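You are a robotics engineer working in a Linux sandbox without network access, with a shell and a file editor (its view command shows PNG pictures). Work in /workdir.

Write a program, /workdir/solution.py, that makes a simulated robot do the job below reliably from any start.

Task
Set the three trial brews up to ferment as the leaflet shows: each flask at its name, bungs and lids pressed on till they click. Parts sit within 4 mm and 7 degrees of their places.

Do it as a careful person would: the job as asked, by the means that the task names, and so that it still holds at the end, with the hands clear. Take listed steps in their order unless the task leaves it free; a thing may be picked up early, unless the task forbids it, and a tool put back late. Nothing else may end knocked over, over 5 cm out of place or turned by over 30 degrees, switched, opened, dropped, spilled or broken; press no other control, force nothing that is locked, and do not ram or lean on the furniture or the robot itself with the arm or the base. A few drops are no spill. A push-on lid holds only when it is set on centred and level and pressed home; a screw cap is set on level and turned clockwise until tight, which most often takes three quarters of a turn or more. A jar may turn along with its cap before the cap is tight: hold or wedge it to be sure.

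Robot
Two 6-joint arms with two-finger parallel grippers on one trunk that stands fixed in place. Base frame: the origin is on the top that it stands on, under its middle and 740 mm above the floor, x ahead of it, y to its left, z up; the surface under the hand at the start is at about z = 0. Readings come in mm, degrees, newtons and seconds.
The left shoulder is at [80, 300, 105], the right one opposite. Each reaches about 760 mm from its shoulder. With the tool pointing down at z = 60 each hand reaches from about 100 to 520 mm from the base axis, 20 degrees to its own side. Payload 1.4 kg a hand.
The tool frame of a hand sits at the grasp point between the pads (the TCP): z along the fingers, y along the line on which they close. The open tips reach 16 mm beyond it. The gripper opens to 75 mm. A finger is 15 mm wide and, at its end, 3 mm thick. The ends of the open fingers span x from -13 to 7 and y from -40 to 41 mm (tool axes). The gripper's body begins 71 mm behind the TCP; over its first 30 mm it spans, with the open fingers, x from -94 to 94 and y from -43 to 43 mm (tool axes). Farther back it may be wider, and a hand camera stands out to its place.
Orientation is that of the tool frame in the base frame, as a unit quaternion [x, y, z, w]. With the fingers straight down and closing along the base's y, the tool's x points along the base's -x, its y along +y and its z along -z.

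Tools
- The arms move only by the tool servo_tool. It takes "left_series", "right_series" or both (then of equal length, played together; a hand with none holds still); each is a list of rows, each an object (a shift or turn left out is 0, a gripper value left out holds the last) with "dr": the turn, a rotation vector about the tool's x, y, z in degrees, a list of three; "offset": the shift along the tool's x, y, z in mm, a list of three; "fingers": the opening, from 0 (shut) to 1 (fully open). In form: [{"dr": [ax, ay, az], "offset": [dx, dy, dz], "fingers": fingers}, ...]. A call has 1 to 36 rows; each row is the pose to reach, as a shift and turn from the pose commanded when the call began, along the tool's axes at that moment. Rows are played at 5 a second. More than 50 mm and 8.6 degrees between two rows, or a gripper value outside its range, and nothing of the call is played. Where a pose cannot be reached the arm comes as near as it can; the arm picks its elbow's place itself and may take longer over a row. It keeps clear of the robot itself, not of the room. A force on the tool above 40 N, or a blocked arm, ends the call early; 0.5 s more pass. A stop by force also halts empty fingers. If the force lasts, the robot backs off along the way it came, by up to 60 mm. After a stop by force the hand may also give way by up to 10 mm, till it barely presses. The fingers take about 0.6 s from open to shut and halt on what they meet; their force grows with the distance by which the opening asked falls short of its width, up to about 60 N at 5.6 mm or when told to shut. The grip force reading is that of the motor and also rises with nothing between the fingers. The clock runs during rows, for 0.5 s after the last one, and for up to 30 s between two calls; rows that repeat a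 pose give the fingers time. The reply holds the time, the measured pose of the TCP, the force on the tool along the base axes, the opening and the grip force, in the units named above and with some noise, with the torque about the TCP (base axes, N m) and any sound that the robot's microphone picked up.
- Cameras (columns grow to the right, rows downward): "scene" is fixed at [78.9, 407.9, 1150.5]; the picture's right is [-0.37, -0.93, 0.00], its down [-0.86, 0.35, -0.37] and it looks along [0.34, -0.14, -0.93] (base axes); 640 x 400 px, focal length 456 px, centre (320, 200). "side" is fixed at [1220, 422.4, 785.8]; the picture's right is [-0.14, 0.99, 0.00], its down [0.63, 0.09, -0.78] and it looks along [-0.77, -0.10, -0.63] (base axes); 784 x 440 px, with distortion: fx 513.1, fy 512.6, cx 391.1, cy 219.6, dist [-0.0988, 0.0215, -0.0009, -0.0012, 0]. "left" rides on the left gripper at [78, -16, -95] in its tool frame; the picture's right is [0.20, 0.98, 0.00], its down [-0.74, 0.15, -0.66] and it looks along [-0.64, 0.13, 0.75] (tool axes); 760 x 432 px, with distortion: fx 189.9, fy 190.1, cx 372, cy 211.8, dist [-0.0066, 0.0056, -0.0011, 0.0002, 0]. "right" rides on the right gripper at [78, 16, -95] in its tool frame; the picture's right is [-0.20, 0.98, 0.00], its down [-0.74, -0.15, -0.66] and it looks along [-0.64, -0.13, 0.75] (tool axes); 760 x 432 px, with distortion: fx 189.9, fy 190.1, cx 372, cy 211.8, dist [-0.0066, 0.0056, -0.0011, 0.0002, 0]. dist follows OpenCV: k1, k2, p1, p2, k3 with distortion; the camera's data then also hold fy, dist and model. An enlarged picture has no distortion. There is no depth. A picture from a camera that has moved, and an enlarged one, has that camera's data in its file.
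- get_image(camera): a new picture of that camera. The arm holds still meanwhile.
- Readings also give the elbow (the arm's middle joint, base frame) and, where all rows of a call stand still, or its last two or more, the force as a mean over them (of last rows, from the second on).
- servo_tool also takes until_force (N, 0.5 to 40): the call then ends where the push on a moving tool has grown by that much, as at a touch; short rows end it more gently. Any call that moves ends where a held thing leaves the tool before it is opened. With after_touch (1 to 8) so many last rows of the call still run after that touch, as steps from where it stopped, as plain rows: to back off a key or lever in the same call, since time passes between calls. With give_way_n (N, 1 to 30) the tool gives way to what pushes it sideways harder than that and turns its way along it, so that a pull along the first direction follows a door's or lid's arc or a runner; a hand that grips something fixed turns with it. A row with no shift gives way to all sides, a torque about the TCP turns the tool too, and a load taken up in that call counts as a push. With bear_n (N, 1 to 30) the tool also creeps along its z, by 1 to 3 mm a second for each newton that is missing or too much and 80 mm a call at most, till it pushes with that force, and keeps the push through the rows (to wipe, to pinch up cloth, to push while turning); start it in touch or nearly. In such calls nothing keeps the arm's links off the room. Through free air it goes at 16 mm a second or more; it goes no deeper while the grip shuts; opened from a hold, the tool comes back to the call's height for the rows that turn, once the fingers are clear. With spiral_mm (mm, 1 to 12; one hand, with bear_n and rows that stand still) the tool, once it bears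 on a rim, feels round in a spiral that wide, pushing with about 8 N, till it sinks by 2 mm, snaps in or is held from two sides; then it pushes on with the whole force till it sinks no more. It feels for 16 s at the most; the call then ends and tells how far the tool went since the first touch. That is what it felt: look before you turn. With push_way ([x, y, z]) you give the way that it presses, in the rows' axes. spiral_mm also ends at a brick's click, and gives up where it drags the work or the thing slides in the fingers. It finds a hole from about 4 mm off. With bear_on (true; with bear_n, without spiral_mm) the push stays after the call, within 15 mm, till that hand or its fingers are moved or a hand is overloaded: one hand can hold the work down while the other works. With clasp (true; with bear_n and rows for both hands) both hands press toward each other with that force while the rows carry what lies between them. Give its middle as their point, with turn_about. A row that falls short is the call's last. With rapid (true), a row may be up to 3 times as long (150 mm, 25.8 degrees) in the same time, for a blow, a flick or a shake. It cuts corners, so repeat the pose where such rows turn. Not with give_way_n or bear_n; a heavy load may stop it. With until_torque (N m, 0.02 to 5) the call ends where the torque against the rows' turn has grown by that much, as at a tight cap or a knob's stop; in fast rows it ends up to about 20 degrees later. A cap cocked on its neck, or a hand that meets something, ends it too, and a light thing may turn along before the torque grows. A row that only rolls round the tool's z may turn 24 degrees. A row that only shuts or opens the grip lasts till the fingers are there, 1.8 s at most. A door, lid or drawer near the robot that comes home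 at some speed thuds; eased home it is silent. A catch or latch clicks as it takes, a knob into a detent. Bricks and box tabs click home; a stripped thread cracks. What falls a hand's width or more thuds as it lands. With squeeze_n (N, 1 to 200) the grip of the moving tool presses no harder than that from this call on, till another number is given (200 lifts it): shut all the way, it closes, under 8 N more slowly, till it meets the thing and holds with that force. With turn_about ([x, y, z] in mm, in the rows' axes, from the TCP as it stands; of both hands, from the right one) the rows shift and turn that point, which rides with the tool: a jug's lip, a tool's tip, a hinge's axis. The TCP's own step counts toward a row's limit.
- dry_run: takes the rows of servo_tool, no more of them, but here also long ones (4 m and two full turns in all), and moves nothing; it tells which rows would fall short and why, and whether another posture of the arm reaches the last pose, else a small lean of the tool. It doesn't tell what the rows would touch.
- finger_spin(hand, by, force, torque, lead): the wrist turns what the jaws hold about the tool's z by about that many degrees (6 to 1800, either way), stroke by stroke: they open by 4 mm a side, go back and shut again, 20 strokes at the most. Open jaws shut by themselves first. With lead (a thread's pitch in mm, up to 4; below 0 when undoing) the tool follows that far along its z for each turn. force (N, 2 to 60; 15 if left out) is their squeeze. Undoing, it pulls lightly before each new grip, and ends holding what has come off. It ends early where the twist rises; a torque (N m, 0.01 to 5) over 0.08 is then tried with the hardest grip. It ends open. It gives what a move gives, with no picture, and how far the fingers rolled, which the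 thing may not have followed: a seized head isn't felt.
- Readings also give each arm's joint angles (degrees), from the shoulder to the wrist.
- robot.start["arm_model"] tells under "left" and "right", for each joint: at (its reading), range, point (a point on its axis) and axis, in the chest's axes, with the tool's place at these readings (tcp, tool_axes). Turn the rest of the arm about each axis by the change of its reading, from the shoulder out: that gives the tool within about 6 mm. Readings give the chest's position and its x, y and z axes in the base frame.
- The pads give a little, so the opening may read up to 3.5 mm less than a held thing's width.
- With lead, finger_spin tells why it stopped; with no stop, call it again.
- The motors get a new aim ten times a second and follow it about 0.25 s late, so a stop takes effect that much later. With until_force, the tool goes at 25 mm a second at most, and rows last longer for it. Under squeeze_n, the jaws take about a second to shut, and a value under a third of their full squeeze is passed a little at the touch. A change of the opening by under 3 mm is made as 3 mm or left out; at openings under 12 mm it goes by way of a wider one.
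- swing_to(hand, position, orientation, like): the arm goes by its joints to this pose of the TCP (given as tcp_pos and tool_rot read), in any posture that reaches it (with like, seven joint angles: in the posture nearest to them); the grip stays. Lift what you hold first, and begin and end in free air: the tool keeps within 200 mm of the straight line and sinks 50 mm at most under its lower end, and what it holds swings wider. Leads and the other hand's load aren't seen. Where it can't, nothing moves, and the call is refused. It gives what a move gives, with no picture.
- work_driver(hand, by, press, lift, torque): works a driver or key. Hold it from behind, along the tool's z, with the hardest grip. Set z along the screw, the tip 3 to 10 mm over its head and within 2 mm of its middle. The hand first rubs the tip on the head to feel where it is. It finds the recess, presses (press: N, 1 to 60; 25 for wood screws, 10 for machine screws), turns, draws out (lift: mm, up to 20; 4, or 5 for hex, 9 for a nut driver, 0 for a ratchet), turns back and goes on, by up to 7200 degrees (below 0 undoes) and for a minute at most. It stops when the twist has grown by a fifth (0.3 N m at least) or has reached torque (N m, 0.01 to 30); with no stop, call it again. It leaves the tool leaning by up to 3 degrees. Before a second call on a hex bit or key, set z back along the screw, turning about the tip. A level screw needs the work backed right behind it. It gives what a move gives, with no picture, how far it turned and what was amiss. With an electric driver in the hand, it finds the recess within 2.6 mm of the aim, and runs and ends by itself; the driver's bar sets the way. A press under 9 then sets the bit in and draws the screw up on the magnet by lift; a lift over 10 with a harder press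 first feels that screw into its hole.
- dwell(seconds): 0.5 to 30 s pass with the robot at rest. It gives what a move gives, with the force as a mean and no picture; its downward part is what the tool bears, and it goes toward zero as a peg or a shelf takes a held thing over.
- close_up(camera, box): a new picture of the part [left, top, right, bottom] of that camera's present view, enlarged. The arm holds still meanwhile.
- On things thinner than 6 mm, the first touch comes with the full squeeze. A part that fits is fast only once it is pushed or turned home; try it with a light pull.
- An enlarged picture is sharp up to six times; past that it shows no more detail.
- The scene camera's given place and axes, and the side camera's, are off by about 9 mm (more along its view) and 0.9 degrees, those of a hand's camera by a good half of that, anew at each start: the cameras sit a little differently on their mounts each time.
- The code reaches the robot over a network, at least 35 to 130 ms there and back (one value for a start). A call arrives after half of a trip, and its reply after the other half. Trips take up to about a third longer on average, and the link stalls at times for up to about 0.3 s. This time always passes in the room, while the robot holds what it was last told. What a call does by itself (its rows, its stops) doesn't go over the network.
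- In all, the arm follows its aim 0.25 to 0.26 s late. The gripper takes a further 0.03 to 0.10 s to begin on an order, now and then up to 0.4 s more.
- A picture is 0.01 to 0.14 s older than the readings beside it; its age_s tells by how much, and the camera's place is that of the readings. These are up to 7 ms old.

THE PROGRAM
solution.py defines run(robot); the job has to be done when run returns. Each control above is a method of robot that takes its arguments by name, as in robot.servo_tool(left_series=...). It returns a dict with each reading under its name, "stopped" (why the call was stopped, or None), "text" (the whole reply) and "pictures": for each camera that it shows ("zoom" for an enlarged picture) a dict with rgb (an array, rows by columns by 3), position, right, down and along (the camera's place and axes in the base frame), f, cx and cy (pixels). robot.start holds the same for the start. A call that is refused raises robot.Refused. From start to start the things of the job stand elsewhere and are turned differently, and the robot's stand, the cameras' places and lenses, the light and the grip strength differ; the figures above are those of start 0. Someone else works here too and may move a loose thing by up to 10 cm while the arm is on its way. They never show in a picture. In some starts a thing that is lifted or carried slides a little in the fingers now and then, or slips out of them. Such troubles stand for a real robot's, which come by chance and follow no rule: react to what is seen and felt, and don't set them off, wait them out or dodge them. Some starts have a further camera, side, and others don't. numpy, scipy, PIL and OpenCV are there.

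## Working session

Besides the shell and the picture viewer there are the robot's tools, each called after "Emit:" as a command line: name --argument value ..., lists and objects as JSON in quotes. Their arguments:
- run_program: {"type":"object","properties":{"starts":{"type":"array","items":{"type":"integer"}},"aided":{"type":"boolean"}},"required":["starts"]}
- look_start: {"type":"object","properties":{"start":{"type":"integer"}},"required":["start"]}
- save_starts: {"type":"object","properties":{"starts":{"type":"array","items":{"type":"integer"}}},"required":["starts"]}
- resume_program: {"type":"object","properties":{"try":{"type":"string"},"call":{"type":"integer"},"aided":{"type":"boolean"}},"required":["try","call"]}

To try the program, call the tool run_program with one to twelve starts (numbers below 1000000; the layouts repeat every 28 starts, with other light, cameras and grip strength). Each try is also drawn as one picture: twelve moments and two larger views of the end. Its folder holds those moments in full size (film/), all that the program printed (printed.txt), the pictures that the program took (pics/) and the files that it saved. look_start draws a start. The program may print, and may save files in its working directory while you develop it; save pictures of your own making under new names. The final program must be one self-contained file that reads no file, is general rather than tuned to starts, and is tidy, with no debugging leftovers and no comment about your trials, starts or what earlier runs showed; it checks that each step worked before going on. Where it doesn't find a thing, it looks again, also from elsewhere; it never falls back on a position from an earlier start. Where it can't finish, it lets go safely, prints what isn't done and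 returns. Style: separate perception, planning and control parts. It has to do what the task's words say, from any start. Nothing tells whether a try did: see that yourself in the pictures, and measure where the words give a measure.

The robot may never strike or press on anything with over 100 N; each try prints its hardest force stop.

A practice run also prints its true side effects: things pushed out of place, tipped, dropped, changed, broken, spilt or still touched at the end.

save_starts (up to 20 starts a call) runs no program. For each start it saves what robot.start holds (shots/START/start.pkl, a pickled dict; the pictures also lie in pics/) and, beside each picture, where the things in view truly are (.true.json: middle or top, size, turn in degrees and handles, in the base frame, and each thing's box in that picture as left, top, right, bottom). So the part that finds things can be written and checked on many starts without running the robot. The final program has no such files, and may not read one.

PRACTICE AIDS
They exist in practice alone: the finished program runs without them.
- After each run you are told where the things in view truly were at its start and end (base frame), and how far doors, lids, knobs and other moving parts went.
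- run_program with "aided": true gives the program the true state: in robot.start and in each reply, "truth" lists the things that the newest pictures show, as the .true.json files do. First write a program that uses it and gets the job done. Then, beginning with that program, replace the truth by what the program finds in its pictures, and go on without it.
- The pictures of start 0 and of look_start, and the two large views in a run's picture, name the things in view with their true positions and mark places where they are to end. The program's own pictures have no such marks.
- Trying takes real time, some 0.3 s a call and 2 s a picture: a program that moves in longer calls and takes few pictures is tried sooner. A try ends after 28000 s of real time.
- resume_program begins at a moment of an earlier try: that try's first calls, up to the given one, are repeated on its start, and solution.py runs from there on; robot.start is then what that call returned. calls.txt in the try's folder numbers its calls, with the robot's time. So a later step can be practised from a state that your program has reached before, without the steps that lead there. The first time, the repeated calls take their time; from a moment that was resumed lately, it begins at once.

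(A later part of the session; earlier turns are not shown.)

```bash
cd /workdir && cat src/j_handle*
```

```text
# ======================================================================================
# CONTROL: taking, placing and pressing, guided by the cameras
# ======================================================================================

class Lost(Failure):
    """A thing isn't where it was thought to be."""

    def __init__(self, thing):
        super().__init__(f"the {thing.kind} isn't where it was")
        self.thing = thing


class Handler:
    """Handles things with one arm."""

    # Pushes, as shares of the force that clicks, with twists in degrees: to get a thing in, and home.
    EASING = [(0.3, 0), (0.4, 4), (0.45, -4)]
    PRESSING = [(0.4, 0), (0.7, 0), (0.95, 0), (1, 5), (1.05, -5), (1.1, 6), (1.1, -6),
                (0.4, 0), (0.9, 0), (1.1, 6), (1.15, -6), (1.18, 7)]
    SETTLING = [(2, 0), (5, 2), (8, -2), (11, 0)]          # the same in N, for what only has to slide down
    AIMS = (0, 1.5, -1.5, 0, 3, -3)
    # How much farther than its opening the hand's camera sees a thing that is truly centred.
    SEEN_FARTHER = {"bung": -1.0, "lid": 1.2, "tube": 1.6}
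    SLIPPED = spread(8, 12)

    def __init__(self, arm, finder, planner):
        self.arm, self.finder, self.planner = arm, finder, planner
        self.eyes, self.world, self.hand = finder.eyes, arm.world, arm.hand
        self.camera = self.eyes.cameras[arm.side]
        self.refuge = None          # while the hand is among things: a pose in free air straight behind it
        self.origin = None          # the seat that the held thing came from
        self.clicks = 0             # how many had been heard when it was taken

    @property
    def load(self):
        return self.world.carried(self.hand)

    @property
    def clicked(self):
        """Whether there has been a click since the last thing was taken."""
        return self.arm.link.clicks > self.clicks

    # ---------------------------------------------------------------- looking

    def look_about(self, camera):
        """Calibrates by the things in view, and sees to it that none of them has been moved."""
        picture = self.eyes.take(camera)
        seen = self.eyes.look_round(camera, picture)
        for thing in self.finder.strayed(camera, picture):
            if thing not in seen and not self.eyes.look(camera, [thing]):
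                was = thing.pose
                if self.finder.find_again(thing, self.eyes.overhead) and np.abs(thing.pose - was)[:2, 3].max() > 8:
                    raise Failure(f"the {thing.kind} has been moved")

    def watch(self, *bodies):
        """Measures bodies with the hand's camera, or else with another."""
        for camera in (self.camera, *self.eyes.fixed):
            seen = self.eyes.look(camera, bodies)
            bodies = [body for body in bodies if body not in seen]
        for body in bodies:
            if not (body.held and self.eyes.look(self.camera, [body], self.SLIPPED)):
                raise Lost(body)

    # ---------------------------------------------------------------- through the air

    def withdraw(self):
        """Goes back to free air."""
        refuge, self.refuge = self.refuge, None
        if refuge is not None:
            self.arm.bias = np.zeros(6)
            try:
                self.arm.glide(refuge)
            except Failure:
                self.arm.back_off((refuge - self.hand.pose)[:3, 3], 0.15)
        self.arm.synchronise()

    def _router(self):
        load = None if self.load is None else apply(self.load.local, self.load.shape.skin)
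        sway = 0 if self.load is not None and self.load.kind in VESSELS else 25 * DEG
        return Router(Clearance(self.world, self.hand, self.hand.opening, load=load), self.eyes.rng, sway)

    def travel(self, goal, short=0):
        """Goes through free air to a goal, or stops short of it by so many steps."""
        self.withdraw()
        router = self._router()
        corners = router.way(self.hand.pose, goal)
        stances = np.concatenate([router.line(a, b, 8)[1:] for a, b in itertools.pairwise(corners)])
        if len(stances) > 1.5 * short:
            self.arm.follow(router.poses(stances[:len(stances) - short]), 0.7 if router.sway else 0.45)

    def approach(self, goal):
        """Goes to where a function says, asking it again after a look from near by."""
        self.look_about(self.eyes.overhead)
        self.travel(goal(), short=10)
        self.look_about(self.camera)
        self.travel(goal())
        self.look_about(self.camera)

    def park(self, bearing):
        """Draws the hand in, high up, as near to a bearing (counted outwards) as there is room."""
        self.withdraw()
        router = self._router()
        spots, lean = [(220, 310), (320, 330), (400, 330), (400, 260)], (42 * DEG, 0)
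        if self.load is not None:
            spots, lean = [(460, 230), (460, 290), (460, 350), *spots[::-1]], tool_angles(self.hand.pose)[1:]
        stances = np.array([(self.hand.kinematics.sign * (bearing + change * DEG), *spot, 0, *lean)
                            for change in sorted(range(-120, 121, 10), key=abs) for spot in spots])
        poses = router.poses(stances)
        gaps, room = router.clearance.judge(poses)
        free = poses[(gaps > 30) & (room > 4 * DEG)]
        if not len(free):
            raise Failure("there is no room to park the arm")
        if np.linalg.norm((free[0] - self.hand.pose)[:3, 3]) > 25:
            self.travel(free[0])

    # ---------------------------------------------------------------- taking

    def take(self, thing, grip):
        hold = HOLDS[thing.kind]
        self.withdraw()
        self.arm.open(hold.opening)
        self.approach(lambda: shifted(grip.at(thing.pose), grip.away))
        self.watch(thing)
        self.refuge = self.hand.pose
        self.arm.glide(shifted(grip.at(thing.pose), 0.35 * grip.away))
        for allowed in (2, 2, 2.5, 3, 4):
            goal = grip.at(thing.pose)
            self.arm.come_in(goal, shifted(goal, 0.25 * grip.away))
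            self.watch(thing)
            if np.linalg.norm((grip.at(thing.pose) - self.hand.pose)[:3, 3]) < allowed:
                self._grasp(thing, hold)
                return self._lift(grip)
        raise Failure(f"the hand doesn't get to the {thing.kind}")

    def _grasp(self, thing, hold):
        self.origin, self.clicks = present_seat(thing), self.arm.link.clicks
        self.arm.shut(hold.squeeze)
        self.world.attach(thing, self.hand)
        self.world.loosen(thing, spread((1.5, 1.5, 0.7), (1, 1, 3)))
        if not self.has_hold() or not any(self.eyes.look(camera, [thing]) for camera in (self.camera, *self.eyes.fixed)):
            self.world.attach(thing, self.origin.base)
            self.arm.open(hold.opening)
            raise Lost(thing)
        self.arm.push = hold.weight * UP

    def _lift(self, grip):
        """Draws the held thing out of its seat in steps, keeping it centred, till it is seen to be clear."""
        thing, seat, self.arm.bias = self.load, self.origin, np.zeros(6)
        self.refuge = shifted(self.hand.pose, (seat.hover + 15) * UP)
        for height in [*np.arange(16, seat.mouth, 16), seat.hover, seat.hover + 10, seat.hover + 25]:
            self.arm.glide(grip.over(seat, height))
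            self.eyes.look(self.camera, seat.bases)
            self.watch(thing)
            if seat.height(thing) > seat.hover - 8:
                self.refuge = None
                return
        raise Failure(f"the {thing.kind} doesn't come out")

    def has_hold(self):
        width = HOLDS[self.load.kind].width
        return 0.7 * width - 3 < self.hand.opening < width + 4

    # ---------------------------------------------------------------- placing

    def put(self, seat):
        """Sets the held thing on a seat and lets go."""
        thing = self.load
        grips = self.planner.leaving(self.hand, thing, seat)
        if grips.score.max() < 0:
            raise Failure(f"the {thing.kind} can't be set down as it is held")
        grip = grips.best(thing)
        self.approach(lambda: grip.over(seat, seat.hover + 4))
        try:
            aimed = self._enter(seat, grip)
            way = self._fasten(aimed, grips.sweep(thing)) if seat.press else 0
            if thing.kind == "bung" and self.clicked:
                self._wring(seat, grips, way)
        except Failure:
            if not self.clicked:
                raise
        self._let_go(seat, grips.nearest(thing, self.hand.pose))

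    def confirm(self, thing, seat):
        """Draws the hand back, and makes sure that a thing sits on its seat, unless it has dropped out of sight."""
        self.withdraw()
        if not seat.drop:
            self.watch(*seat.bases, thing)
            for camera in self.eyes.fixed:
                if not seat.holds(thing):
                    self.eyes.look(camera, [*seat.bases, thing])
            if not seat.holds(thing) or (seat.press and not self.clicked):
                raise Failure(f"the {thing.kind} doesn't sit as it should")
            self.world.settle(thing, seat)

    def _enter(self, seat, grip):
        """Gets the thing into its opening, trying nearer and farther, which a camera tells worst. Gives the aim."""
        thing, ahead = self.load, turn(2, grip.heading)[:, 0]
        for camera in self.eyes.fixed:
            self.eyes.look(camera, [*seat.bases, thing])
        for shift in self.AIMS:
            aimed = seat.aimed((shift + self.SEEN_FARTHER.get(thing.kind, 0)) * ahead)
            self.watch(*seat.bases, thing)
            self._align(aimed, grip, seat.mouth, 14.0)
            self.refuge = grip.over(seat, seat.hover + 4)
            if self._lower(aimed, grip):
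                return aimed
            self._relieve()
            self.withdraw()
        raise Failure(f"the {thing.kind} catches on the way in")

    def _align(self, seat, grip, mouth, margin):
        """Brings those of the thing's tips that aren't in yet to rest just above their openings."""
        thing = self.load
        for allowed in (0.7, 0.7, 0.8, 0.9, 1.1, 1.3, 1.6, 2.0):
            height = mouth + margin
            self.arm.come_in(grip.over(seat, height), grip.over(seat, height + 10))
            self.watch(*seat.bases, thing)
            margin = min(6 + abs(seat.height(thing) - height), 14)
            misses = (seat.offsets(thing) - seat.course(height))[seat.mouths <= mouth, :2]
            if margin < 8.5 and np.linalg.norm(misses, axis=1).max() < allowed + seat.leeway:
                return
        raise Failure(f"the {thing.kind} doesn't come to rest over its place")

    def _descend(self, seat, grip, bottom):
        """Goes down in steps; tells whether the thing kept up."""
        thing = self.load
        top = seat.height(thing)
        for height in np.linspace(top, bottom, int(abs(top - bottom) / 12) + 2)[1:]:
            self.arm.glide(grip.over(seat, height), 0.08)
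            self.eyes.look(self.camera, [*seat.bases, thing])
            if seat.height(thing) > max(height + 5, seat.mouths.min() - 3):
                return False
        return True

    def _lower(self, seat, grip):
        """Tells whether the thing went in."""
        thing = self.load
        for mouth in seat.mouths[seat.mouths < seat.mouth]:
            if not self._descend(seat, grip, mouth + 16):
                return False
            self._align(seat, grip, mouth, 7.0)
        if not self._descend(seat, grip, seat.rest):
            return False
        if seat.press:
            return any(self._push(seat, grip, share * seat.press, twist) or seat.height(thing) < 0.6 * seat.mouth
                       for share, twist in self.EASING)
        for force, twist in self.SETTLING * (not seat.rest):
            self._push(seat, grip, force, twist)
            if seat.height(thing) < (1.5 if seat.base else 4):
                break
        return seat.height(thing) < seat.rest + 5

    def _push(self, seat, grip, force, twist):
        """Presses on the thing, keeping it centred and level. Tells whether it has clicked."""
        thing, self.arm.bias = self.load, np.zeros(6)
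        with contextlib.suppress(Stopped):
            self.arm.press(force, grip.over(seat, max(seat.height(thing), 0), twist * DEG))
        self.eyes.look(self.camera, [*seat.bases, thing])
        return self.clicked

    def _fasten(self, seat, grips):
        """Presses till it clicks. A thing may not take hold as it is turned, so each of the grips is tried.

        Gives the way that it was turned last: 1, -1, or 0 if not at all.
        """
        thing, tried, way = self.load, [], 0
        for grip in grips:
            if tried and not self.clicked:
                way = int(np.sign(wrap(grip.heading - tried[-1])))
                self._swivel(seat, grip, 2.5)
            for share, twist in self.PRESSING * (grip.heading not in tried):
                if self.clicked or self._push(seat, grip, share * seat.press, twist):
                    return way
                if seat.height(thing) < 1.5 and share >= seat.sure:
                    break
            tried.append(grip.heading)
        return way

    def _swivel(self, seat, grip, lift):
        """Turns to another grip without pressing."""
        self._relieve()
        self.arm.glide(grip.over(seat, seat.height(self.load) + lift), 0.25)
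        self.refuge = grip.over(seat, seat.hover + 4)
        self.eyes.look(self.camera, [*seat.bases, self.load])

    def _wring(self, seat, grips, way):
        """A bung may click with one side only. Turned on under a load that keeps its flask still, it comes home."""
        pair = grips.span(self.load, self.hand.pose)
        for count, sense in enumerate((way or 1) * np.array([1, -1, -1, 1])):
            if (count or not way) and np.linalg.norm(seat.offsets(self.load)[0, :2]) < 1.1:
                return
            start, end = pair[::sense]
            self._swivel(seat, start, 0)
            for twist in np.linspace(0, np.degrees(wrap(end.heading - start.heading)), 4):
                self._push(seat, start, 0.9 * seat.press, twist)

    def _relieve(self):
        if self.arm.push[2] < 0:
            self.arm.bear(0, rows=4)

    def _let_go(self, seat, grip):
        thing = self.load
        with contextlib.suppress(Stopped):
            self.arm.bear(0, rows=5)
        self.arm.open(HOLDS[thing.kind].opening)
        self.world.attach(thing, seat.base)
        place = seat.local if seat.drop else shifted(thing.local, -seat.height(thing) * UP)
        self.world.reset(thing, place, seat.base, spread(2, 2))
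        self.refuge = shifted(self.hand.pose, grip.away)

    def put_aside(self):
        """Sets a held thing back into what it came from, or else on the bench."""
        thing = self.load
        if thing is None:
            return None
        seats = [*self.planner.bench_seats(thing, [self.hand])[:20], self.origin]
        for seat in sorted(seats, key=lambda seat: seat.base is None):
            if self.planner.leaving(self.hand, thing, seat).score.max() >= 0:
                self.put(seat)
                return self.confirm(thing, seat)
        raise Failure(f"there is no place to set the {thing.kind} down")

    def set_down(self):
        """As a last resort, lowers a held thing onto whatever is below it, and lets go."""
        thing = self.load
        if thing is None:
            return
        clearance = self._router().clearance
        depths = np.arange(0, self.hand.pose[2, 3], 2)
        gaps, _ = clearance.judge(shifted(self.hand.pose, -depths[:, None] * UP))
        with contextlib.suppress(Failure):
            self.arm.glide(shifted(self.hand.pose, -depths[np.argmax(gaps <= 0)] * UP))
            self.arm.bear(0)
        self.arm.open(HOLDS[thing.kind].opening)
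        self.world.attach(thing, None)
        self.refuge = self.hand.pose @ frame(-50 * UP)

    def notice_drop(self):
        """If the fingers have lost what they held, it is taken to be on the bench below; gives it."""
        thing = self.load
        if thing is None or self.has_hold():
            return None
        self.world.reset(thing, upright(thing.pose[:3, 3] * (1, 1, 0)), None, Finder.ON_BENCH)
        self.arm.push = np.zeros(3)
        return thing
```

```bash
cd /workdir && cat src/k_task* src/e_eyes* src/d_world*
```

```text
# ======================================================================================
# TASK
# ======================================================================================

AIRLOCKED = ("plum", "cider")
# The leaflet's steps in their order. Each is a list of (kind of thing, brew that it is for), in any order.
LEAFLET = [[(name, name) for name in VESSELS[::-1]],
           [("bung", name) for name in BREWS[::-1]],
           *([(kind, name) for name in AIRLOCKED] for kind in ("cup", "float", "lid")),
           [("tube", "ginger")]]
LOOKOUT = np.array([0, -20, -10, -12, 0, 0]) * DEG
# Bearings of the left and the right arm, counted outwards, for looking past them and with them.
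BEARINGS = np.array([(70, -30), (-30, 30), (25, 0), (110, 70)]) * DEG
PARKED = 70 * DEG


class Job:
    TRIES = 6

    def __init__(self, robot):
        self.link, self.world = Link(robot), World()
        arms = [Arm(self.link, self.world, side) for side in self.world.hands]
        self.eyes = Eyes(self.link, self.world)
        self.finder, self.planner = Finder(self.eyes), Planner(self.world)
        self.handlers = {arm.hand: Handler(arm, self.finder, self.planner) for arm in arms}
        self.placed = {}

    # ---------------------------------------------------------------- finding

    def wake(self):
        """Raises the arms over everything that may stand on the bench, and sets the cameras up."""
        for camera in self.eyes.fixed:
            self.eyes.balance_colours(camera, self.eyes.take(camera))
        for hand, handler in self.handlers.items():
            handler.arm.synchronise()
            handler.arm.open(OPEN)
            handler.arm.back_off(max(225 - hand.home[2], 10) * UP, 0.4)
            handler.arm.follow_postures(np.linspace(hand.posture, LOOKOUT + hand.posture * np.eye(6)[0], 20), 0.6)
            self.eyes.balance_colours(handler.camera, self.eyes.take(handler.camera))
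            self.eyes.find_fingers(handler.camera)

    def lookouts(self):
        """Yields with the arms turned one way after another."""
        for bearings in BEARINGS:
            for handler, bearing in zip(self.handlers.values(), bearings):
                with contextlib.suppress(Failure):
                    handler.park(bearing)
            yield

    def survey(self):
        """Finds all things: from overhead where they show plainly, and else with any camera and in any part."""
        def search(cameras, least_view):
            for camera in cameras:
                if self.finder.missing():
                    self.finder.search(camera, least_view)
            self.world.fence = Fence(self.world)

        search([self.eyes.overhead], 0.8)
        for count, _ in enumerate(self.lookouts(), 1):
            search([self.eyes.overhead], 0.8 - 0.1 * count)
            for handler in self.handlers.values():
                self.eyes.look_round(handler.camera, self.eyes.take(handler.camera))
            if count >= 3 and not self.finder.missing():
                return
        self.finder.doubt_holder()
        for _ in self.lookouts():
            search(self.eyes.cameras.values(), 0.3)
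            if not self.finder.missing():
                return
        raise Failure("not found: " + ", ".join(self.finder.missing()))

    def find(self, thing):
        """Finds a thing that has left its place, along with what it stands on or by itself."""
        for _ in itertools.chain([None], self.lookouts()):
            for camera in self.eyes.cameras.values():
                if thing.parent and self.finder.find_again(thing.root, camera) and self.eyes.look(camera, [thing]):
                    return
                if self.finder.find_again(thing, camera):
                    return
        raise Failure(f"the {thing.kind} can't be found")

    # ---------------------------------------------------------------- placing

    def seat(self, kind, name):
        if kind in VESSELS:
            return well_seat(self.world.one("stand"), name)
        if kind == "bung":
            return bung_seat(self.placed[name, name])
        if kind == "cup":
            return cup_seat(self.placed["bung", name])
        if kind == "tube":
            return TubeSeat(self.placed["bung", name], self.placed["water", "water"])
        return (float_seat if kind == "float" else lid_seat)(self.placed["cup", name])

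    def spare(self, kind, name):
        """The things that can fill a target: the one that is in it but not fast, or else those in no target."""
        spare = [thing for thing in self.world.all(kind) if thing not in self.placed.values()]
        return ([thing for thing in spare if thing.parent is self.seat(kind, name).base]
                or [thing for thing in spare if thing.root.kind != "stand"])

    def choose(self, targets):
        """A target and a transfer to it; else a transfer that brings a thing nearer, and no target."""
        for target in targets:
            transfer = self.planner.direct(self.spare(*target), self.seat(*target))
            if transfer:
                return target, transfer
        for target in targets:
            for thing in self.spare(*target):
                transfer = self.planner.ferry(thing, self.seat(*target))
                if transfer:
                    return None, transfer
        raise Failure(f"no arm can bring the {targets[0][0]} to its place")

    def place(self, targets):
        """Fills one of the targets, or gets nearer to that."""
        target, transfer = self.choose(targets)
        handler = self.handlers[transfer.hand]
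        for other in self.handlers.values():
            if other is not handler:
                other.park(PARKED)
        self.insist(handler, lambda: handler.load or handler.take(transfer.thing, transfer.grip))
        self.insist(handler, lambda: handler.put(transfer.seat))
        if target and handler.clicked:
            self.placed[target] = transfer.thing
        handler.confirm(transfer.thing, transfer.seat)
        if target:
            self.check_float(handler, transfer.thing)
            self.placed[target] = transfer.thing

    def insist(self, handler, action):
        """Does something, and again after a failure as long as the hand keeps its hold."""
        for _ in range(2):
            try:
                return action()
            except Failure as failure:
                if handler.load is None or not handler.has_hold():
                    raise
                self.recover(failure)
        return action()

    def check_float(self, handler, thing):
        """A float is hidden in its cup, but for a look from above."""
        if thing.kind == "float":
            for bearing in BEARINGS[:, 0]:
                with contextlib.suppress(Failure):
                    handler.park(bearing)
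                seen = self.eyes.sees_float(self.eyes.overhead, thing.parent)
                if seen:
                    return
                if seen is not None and self.finder.find_again(thing, self.eyes.overhead):
                    raise Failure("the float has fallen beside its cup")

    def recover(self, failure):
        lost = [failure.thing] if isinstance(failure, Lost) else []
        for handler in self.handlers.values():
            lost.append(handler.notice_drop())
            handler.withdraw()
        for thing in dict.fromkeys(lost):
            if thing is not None and not thing.held:
                self.find(thing)
        self.placed = {target: thing for target, thing in self.placed.items() if thing.parent}

    def step(self, targets):
        """Does one step of the leaflet."""
        trouble = None
        for _ in range(self.TRIES + len(targets)):
            try:
                if trouble:
                    self.recover(trouble)
                for handler in self.handlers.values():
                    handler.put_aside()
                self.place([target for target in targets if target not in self.placed])
                trouble, self.world.berth = None, 0.0
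            except (Failure, np.linalg.LinAlgError) as failure:
                trouble = failure
            if all(target in self.placed for target in targets):
                return
        raise trouble or Failure("too many tries")

    def work(self):
        if not self.world.things:
            self.wake()
            self.survey()
        for targets in LEAFLET:
            if any(target not in self.placed for target in targets):
                self.step(targets)

    def leave(self):
        """Lets go of what is held, and takes the hands clear."""
        for handler in self.handlers.values():
            for action in (handler.notice_drop, handler.put_aside, handler.put_aside, handler.set_down,
                           lambda: handler.park(PARKED)):
                with contextlib.suppress(Failure):
                    action()

    def undone(self):
        return [f"{kind} ({name})" for targets in LEAFLET for kind, name in targets if (kind, name) not in self.placed]


def run(robot):
    job = Job(robot)
    try:
        job.work()
    except Failure as failure:
        print(f"Stopped, because {failure}. Not in place: {', '.join(job.undone())}.")
    finally:
        job.leave()
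# ======================================================================================
# PERCEPTION: taking pictures and reading things from them
# ======================================================================================

class Camera(Body):
    """A fixed camera, or one that rides on a hand."""

    def __init__(self, name, data, hand):
        self.lens = Picture(data)
        self.mount = self.lens.pose if hand is None else inverse(hand.kinematics.forward(hand.read)) @ self.lens.pose
        self.balance = np.ones(3)
        super().__init__(name, self.mount, hand)

    def sees(self, points):
        return self.lens.contains(apply(inverse(self.pose), points))

    def box_round(self, points, margin):
        """The part of the view that holds these points, with a margin in mm; None if it has none of them."""
        points = apply(inverse(self.pose), points)
        points = points[points[:, 2] > 15]
        if not self.lens.contains(points).any():
            return None
        pixels, pad = self.lens.project(points), margin * self.lens.focal / points[:, 2:]
        low, high = np.maximum((pixels - pad).min(0), 0), np.minimum((pixels + pad).max(0), self.lens.size)
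        half = np.maximum(high - low, self.lens.size / 6) / 2
        middle = np.clip((low + high) / 2, half, self.lens.size - half)
        return [int(v) for v in (*(middle - half), *(middle + half))]


class Group:
    """Several bodies as one shape, in the axes of the first."""

    def __init__(self, bodies, hidden):
        self.bodies, self.hidden = bodies, hidden
        self.poses = [inverse(bodies[0].pose) @ body.pose for body in bodies]

    def outline(self, eye):
        parts = []
        for body, pose in zip(self.bodies, self.poses):
            part = body.shape.outline(apply(inverse(pose), eye))
            part = part.pick(part.seen & ~self.hidden(body, apply(body.pose, part.points)))
            parts.append(Outline(apply(pose, part.points), part.tangents @ pose[:3, :3].T,
                                 part.inward @ pose[:3, :3].T, part.inner, part.outer, True))
        return Outline.join(parts)


class Eyes:
    """Takes pictures and feeds what they show into the world's filter."""

    GOOD = 0.42          # the share of a thing's edges that must be found
    ENOUGH = {"bung": 0.46, "float": 0.5, "lid": 0.42, "cup": 0.48, **dict.fromkeys(VESSELS, 0.36)}

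    def __init__(self, link, world):
        self.link, self.world = link, world
        self.rng = np.random.default_rng(0)
        self.cameras = {}
        for name in link.start["pictures"]:
            hand, data = world.hands.get(name), link.call("get_image", camera=name)["pictures"][name]
            doubt = spread((3, 3, 6), 0.5) if hand else spread((6, 6, 12), 0.8)
            self.cameras[name] = world.add(Camera(name, data, hand), doubt)
        self.fixed = [camera for camera in self.cameras.values() if camera.parent is None]
        self.overhead = min(self.fixed, key=lambda camera: camera.pose[2, 2])

    def take(self, camera, box=None):
        if box is None:
            data = self.link.call("get_image", camera=camera.kind)["pictures"][camera.kind]
        else:
            data = self.link.call("close_up", camera=camera.kind, box=box)["pictures"]["zoom"]
        picture, hand = Picture(data, camera.balance), camera.parent
        if hand is not None:
            read = hand.kinematics.inverse(picture.pose @ inverse(camera.mount))
            if np.abs(read - hand.read).max() < 1.5 * DEG:
                self.world.set_posture(hand, read)
        return picture

    # ---------------------------------------------------------------- what hides what

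    def robot_parts(self, camera):
        """The robot as hulls and balls, less what lies round this camera."""
        hulls, balls = list(MAST), []
        for hand in self.world.hands.values():
            pose = hand.pose
            hulls += [hull.moved(pose) for hull in finger_hulls(hand.opening) + [GRIPPER_BODY]]
            hulls += foot_hulls(hand.kinematics)
            balls.append(hand.balls(hand.posture))
            if camera.parent is not hand:
                own = camera_balls(hand.kinematics)
                balls.append(np.c_[apply(pose, own[:, :3]), own[:, 3]])
        return hulls, np.concatenate(balls)

    def hidden_test(self, camera, ignore=()):
        """A function that tells which points of a body the camera can't see for other things."""
        eye = camera.pose[:3, 3]
        robot_hulls, balls = self.robot_parts(camera)
        things = {thing: thing.hulls() for thing in self.world.things if thing not in ignore}
        margin = 0.5 if camera.parent else 3.0

        def hidden(body, points):
            length = np.linalg.norm(points - eye, axis=1)
            rays = (points - eye) / length[:, None]
            along = np.clip(rays @ (balls[:, :3] - eye).T, 0, length[:, None])
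            out = (np.linalg.norm(eye + along[..., None] * rays[:, None] - balls[:, :3], axis=2) < balls[:, 3]).any(1)
            for hull in robot_hulls:
                out |= hull.hides(points, eye, margin)
            floor = points[:, 2].min(initial=eye[2]) + 2.5
            for thing, hulls in things.items():
                touching = body is not None and (thing is body.parent or thing.parent is body)
                for hull in hulls:
                    if thing is not body and hull.corners[:, 2].max() > floor:
                        out |= hull.hides(points, eye, -0.3 if touching else 1.0)
            return out

        return hidden

    def in_view(self, camera, body, ignore=()):
        """The share of a body's edges that the camera would see now."""
        outline = body.shape.outline(apply(inverse(body.pose), camera.pose[:3, 3]))
< truncated lines 325-357 >
...quality > 0.5 and self.believe(camera, body, sighting)

    def track(self, camera, picture, body, slack):
        """Measures a body that may have shifted by about slack since it was last seen."""
        near = self.sight(camera, picture, body)
        far = self.sight(camera, picture, body, slack=np.maximum(slack, spread(2.5, 1)))
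        known, enough = near.quality if near else 0, self.ENOUGH.get(body.kind, self.GOOD)
        if known > enough and (far is None or far.quality < known + 0.08) and self.believe(camera, body, near):
            return True
        if far is None or far.quality < max(enough, self.GOOD):
            return False
        self.world.loosen(body, slack)
        if camera.parent is not None and not body.held:
            self.world.shake(camera.parent)
        return self.believe(camera, body, far)

    def close_up(self, camera, bodies, points=None):
        """A picture that just holds these bodies, or these points on them."""
        if points is None:
            points = np.concatenate([apply(body.pose, body.shape.corners) for body in bodies])
        doubt = max(np.sqrt(np.diag(self.world.doubt(body, camera))[:3].max()) for body in bodies)
        box = camera.box_round(points, 5 + 2.5 * doubt)
        return None if box is None else self.take(camera, box)

    def look(self, camera, bodies, slack=None):
        """Measures in one close-up those of the bodies that are in view; gives those that were seen."""
        bodies = [body for body in bodies if self.in_view(camera, body) > 0.15]
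        picture = self.close_up(camera, bodies) if bodies else None
        return [body for body in bodies if picture is not None
                and self.track(camera, picture, body, body.slack if slack is None else slack)]

    def look_round(self, camera, picture):
        """Measures the things that stand in the camera's whole view, which calibrates it and its arm."""
        eye = camera.pose[:3, 3]
        near = [thing for thing in self.world.things if thing.kind != "leaflet" and not thing.held
                and thing.shape.size / np.linalg.norm(apply(thing.pose, thing.shape.middle) - eye) > 0.1
                and self.in_view(camera, thing) > 0.3]
        near.sort(key=lambda thing: -thing.shape.size)
        if near and np.diag(self.world.doubt(near[0], camera))[3:].max() > DEG ** 2:
            sighting = self.sight(camera, picture, near[0], Group(near, self.hidden_test(camera)))
            if sighting is None or sighting.quality < 0.35:
                return []
            self.believe(camera, near[0], sighting, spread(3, 0.7))
        return [thing for thing in near if self.measure(camera, picture, thing)]

    def sees_float(self, camera, cup):
        """Whether a float shows in a cup's mouth; None if the camera can't look in."""
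        if not self.look(camera, [cup]):
            return None
        eye, top = apply(inverse(cup.pose), camera.pose[:3, 3]), FLOAT_SEAT[2] + SHAPES["float"].height
        points = np.vstack([ring(2, top), ring(5, top)])
        at_rim = points + (eye - points) * (cup.shape.height - top) / (eye[2] - top)
        points = apply(cup.pose, points[np.hypot(at_rim[:, 0], at_rim[:, 1]) < 12])
        lids = [thing for thing in self.world.things if thing.parent is cup]
        points = points[~self.hidden_test(camera, lids)(cup, points)]
        if len(points) < 5:
            return None
        picture = self.close_up(camera, [cup])
        colours = picture.colours(picture.project(apply(inverse(camera.pose), points))[None])
        return bool(likeness(colours, MATERIAL_INDEX["yellow"]).mean() > 0.4)

    # ---------------------------------------------------------------- setting the cameras up

    def balance_colours(self, camera, picture):
        """Takes out the camera's colour cast, judging by the bench between the robot's feet and ahead."""
        points = self.rng.uniform((60, -350, 0), (560, 500, 0), (4000, 3))
        points = points[camera.sees(points)]
        points = points[~self.hidden_test(camera)(None, points)] if self.world.things else points
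        if len(points) < 50:
            return
        colours = picture.colours(picture.project(apply(inverse(camera.pose), points))[None])[0]
        bench = np.array(MATERIALS["table"][0], float)
        miss = np.linalg.norm(chroma(colours) - chroma(bench), axis=1)
        colour = np.median(colours[miss <= np.percentile(miss, 40)], axis=0)
        for _ in range(3):
            colour = np.median(colours[np.linalg.norm(chroma(colours) - chroma(colour), axis=1) < 0.04], axis=0)
        gain = bench / colour
        camera.balance = camera.balance * np.clip(gain / gain.mean(), 0.75, 1.33)

    def find_fingers(self, camera):
        """Measures how a hand camera sits, from the open fingers in its picture."""
        hand, shape = camera.parent, open_fingers_shape()
        picture = self.take(camera, camera.box_round(apply(hand.pose, shape.corners), 10))
        expected, _ = self.world.relation(hand, camera)
        sighting = EdgeFit(picture, shape, expected, self.world.doubt(hand, camera),
                           lambda points: np.zeros(len(points), bool), self.rng).best()
        return sighting is not None and sighting.quality > 0.55 and self.believe(camera, hand, sighting, spread(0.5, 0.8))


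# ======================================================================================
# PERCEPTION: what is known about arms, cameras and things, and how well
# ======================================================================================

def spread(shift, angle_deg):
    """Six standard deviations of a pose; each argument is one number or three."""
    return np.r_[np.broadcast_to(shift, 3), np.broadcast_to(angle_deg, 3) * DEG]


class Body:
    """A thing or a camera, with its pose in the axes of its parent (None is the base)."""

    def __init__(self, kind, local, parent=None):
        self.kind, self.local, self.parent = kind, local, parent
        self.shape = SHAPES.get(kind)
        self.block = None

    @property
    def pose(self):
        return self.local if self.parent is None else self.parent.pose @ self.local

    @property
    def held(self):
        return isinstance(self.parent, Hand)

    @property
    def root(self):
        """The thing at the bottom of the stack that it is in."""
        return self.parent.root if isinstance(self.parent, Body) else self

    @property
    def slack(self):
        """How far it may shift between two looks: it slides in a grip, on the bench, or wobbles in a seat."""
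        if self.held:
            return spread(3, 5)
        return spread((3, 3, 0.1), (0.1, 0.1, 1)) if self.parent is None else spread((1.5, 1.5, 0.5), 1.5)

    @property
    def looks(self):
        """The shapes that it may have now: a rubber bung gives in a grip."""
        share = (self.parent.opening + 1.2) / self.shape.size if self.kind == "bung" and self.held else 1
        return [self.shape] + [Squashed(self.shape, self.local[1, :3], max(share, 0.8))] * bool(share < 0.97)

    def hulls(self):
        pose = self.pose
        return [hull.moved(pose) for hull in self.shape.hulls]

    def jacobian(self, size):
        """How the errors in the filter move this body, in its own axes."""
        out = np.zeros((6, size))
        if self.parent is not None:
            out += adjoint(inverse(self.local)) @ self.parent.jacobian(size)
        out[:, self.block] += np.eye(6)
        return out

    def correct(self, step):
        self.local = self.local @ twist_to_frame(step)


class Hand:
    """Where a tool truly is. The arm's foot is a little off, and each joint departs from its reading
    by an offset, by flex and play that follow the motor's torque, and by a wobble."""

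    DOUBT = np.array([[0.1, 1, 1, 3, 1.5, 1.5], [0.02, 0.02, 0.02, 0.3, 0.5, 0.5], [0.15, 0.12, 0.12, 0.25, 0.15, 0.15],
                      [0.06, 0.04, 0.04, 0.08, 0.1, 0.1]]) * DEG
    USUAL = np.array([[0] * 6, [-0.02, -0.02, -0.02, -0.3, -0.5, -0.5], [-0.14, -0.14, -0.14, -0.1, -0.05, -0.05],
                      [0] * 6]) * DEG
    shape = None

    def __init__(self, side):
        self.side, self.kinematics = side, Kinematics(side)
        self.foot = Body("foot", frame(self.kinematics.base))
        self.errors = self.USUAL.copy()
        self.read, self.command = np.zeros(6), np.zeros(6)
        self.opening, self.home = OPEN, self.kinematics.base          # home: where the tool was at the start
        self.block = None

    def causes(self, read, lag):
        stiffness = self.kinematics.STIFFNESS
        torque = stiffness * lag - self.kinematics.gravity_torque(read)
        return np.array([np.ones(6), torque, np.tanh(torque / (0.1 * DEG * stiffness)), np.ones(6)])

    def departure(self, read, lag):
        """The true joint angles less the read ones, with the motors aiming lag ahead."""
        return (self.causes(read, lag) * self.errors).sum(0)

    @property
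    def misplacement(self):
        return self.foot.pose @ frame(-self.kinematics.base)

    @property
    def posture(self):
        return self.read + self.departure(self.read, self.command - self.read)

    @property
    def pose(self):
        return self.misplacement @ self.kinematics.forward(self.posture)

    def posture_for(self, poses):
        return self.kinematics.inverse(inverse(self.misplacement) @ poses)

    def room(self, postures):
        """How far the joints are from their limits, truly and as read."""
        return np.minimum(self.kinematics.room(postures), self.kinematics.room(postures - self.errors[0]))

    def balls(self, postures):
        balls = link_balls(self.kinematics, postures)
        balls[..., :3] = apply(self.misplacement, balls[..., :3])
        return balls

    def jacobian(self, size):
        posture = self.posture
        tool = self.kinematics.forward(posture)
        own_axes = np.kron(np.eye(2), tool[:3, :3].T) @ self.kinematics.jacobian(posture)
        out = adjoint(inverse(tool) @ frame(self.kinematics.base)) @ self.foot.jacobian(size)
        out[:, self.block] = np.hstack([own_axes * cause for cause in self.causes(self.read, self.command - self.read)])
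        return out

    def correct(self, step):
        self.errors += step.reshape(self.errors.shape)


class World:
    """A Kalman filter over all bodies and hands."""

    def __init__(self):
        self.covariance = np.zeros((0, 0))
        self.members, self.things = [], []
        self.fence, self.berth = None, 0.0          # berth: a further margin that the robot wants round itself
        self.hands = {side: self.add(Hand(side), Hand.DOUBT.ravel()) for side in ("left", "right")}
        for hand in self.hands.values():
            self.add(hand.foot, spread((12, 12, 6), (1, 1, 1.5)))

    def add(self, member, sigmas):
        size = len(self.covariance)
        member.block = slice(size, size + len(sigmas))
        self.covariance = np.pad(self.covariance, (0, len(sigmas)))
        self.members.append(member)
        self.loosen(member, sigmas)
        return member

    def all(self, *kinds):
        return [thing for thing in self.things if thing.kind in kinds]

    def one(self, kind):
        return self.all(kind)[0]

    def carried(self, hand):
        return next((thing for thing in self.things if thing.parent is hand), None)

    def loosen(self, member, sigmas):
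        self.covariance[member.block, member.block] += np.diag(np.square(sigmas))

    def shake(self, hand):
        """The joints may have settled otherwise in their play."""
        self.loosen(hand, np.r_[np.zeros(18), np.full(6, 0.15 * DEG)])

    def reset(self, body, local, parent, sigmas):
        """Forgets where a body was."""
        body.local, body.parent = local, parent
        self.covariance[body.block, :] = self.covariance[:, body.block] = 0
        self.loosen(body, sigmas)

    def relation(self, body, reference):
        """The body's pose in the axes of reference, and how the filter's errors move it."""
        size = len(self.covariance)
        if reference is None:
            return body.pose, body.jacobian(size)
        pose = inverse(reference.pose) @ body.pose
        return pose, body.jacobian(size) - adjoint(inverse(pose)) @ reference.jacobian(size)

    def doubt(self, body, reference):
        """The covariance of the body's pose relative to reference, in the body's axes."""
        jacobian = self.relation(body, reference)[1]
        return jacobian @ self.covariance @ jacobian.T

    def attach(self, body, parent):
        """From now on the body moves with parent."""
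        change = np.eye(len(self.covariance))
        body.local, change[body.block] = self.relation(body, parent)
        body.parent = parent
        self.covariance = change @ self.covariance @ change.T

    def set_posture(self, hand, read):
        """Takes a new reading; the wobble is forgotten as far as the joints have moved."""
        travel = np.abs(read - hand.read)
        keep = np.exp(-(travel + 0.3 * travel.max()) / (5 * DEG))
        rows = np.arange(hand.block.stop - 6, hand.block.stop)
        hand.read = read
        hand.errors[-1] *= keep
        self.covariance[rows, :] *= keep[:, None]
        self.covariance[:, rows] *= keep
        self.covariance[rows, rows] += (1 - keep ** 2) * Hand.DOUBT[-1] ** 2

    def observe(self, body, reference, pose, information, twist=np.zeros(6), limit=np.inf):
        """Takes in that the body lies at pose (moved by twist) in the axes of reference.

        Refuses, and gives False, if that is more than limit standard deviations from what is known.
        """
        values, vectors = np.linalg.eigh((information + information.T) / 2)
        whiten = (vectors * np.sqrt(np.maximum(values, 0))).T
        total = np.zeros(len(self.covariance))
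        for turn_number in range(3):
            believed, jacobian = self.relation(body, reference)
            miss = whiten @ (twist - frame_to_twist(inverse(pose) @ believed))
            effect = whiten @ jacobian
            weight = np.linalg.inv(effect @ self.covariance @ effect.T + np.eye(6))
            if turn_number == 0 and miss @ weight @ miss > limit ** 2:
                return False
            gain = self.covariance @ effect.T @ weight
            step = gain @ (miss + effect @ total) - total
            total += step
            for member in self.members:
                member.correct(step[member.block])
        self.covariance -= gain @ effect @ self.covariance
        self.covariance = (self.covariance + self.covariance.T) / 2
        return True

    def settle(self, thing, seat):
        """Takes in that a thing sits on a seat."""
        place = seat.pose if seat.base is None else inverse(seat.base.pose) @ seat.pose
        sigmas = spread((seat.play, seat.play, 0.3), (0.4, 0.4, 60))
        self.observe(thing, seat.base, upright(place[:3, 3], yaw_of(thing.local)), np.diag(sigmas ** -2))
```

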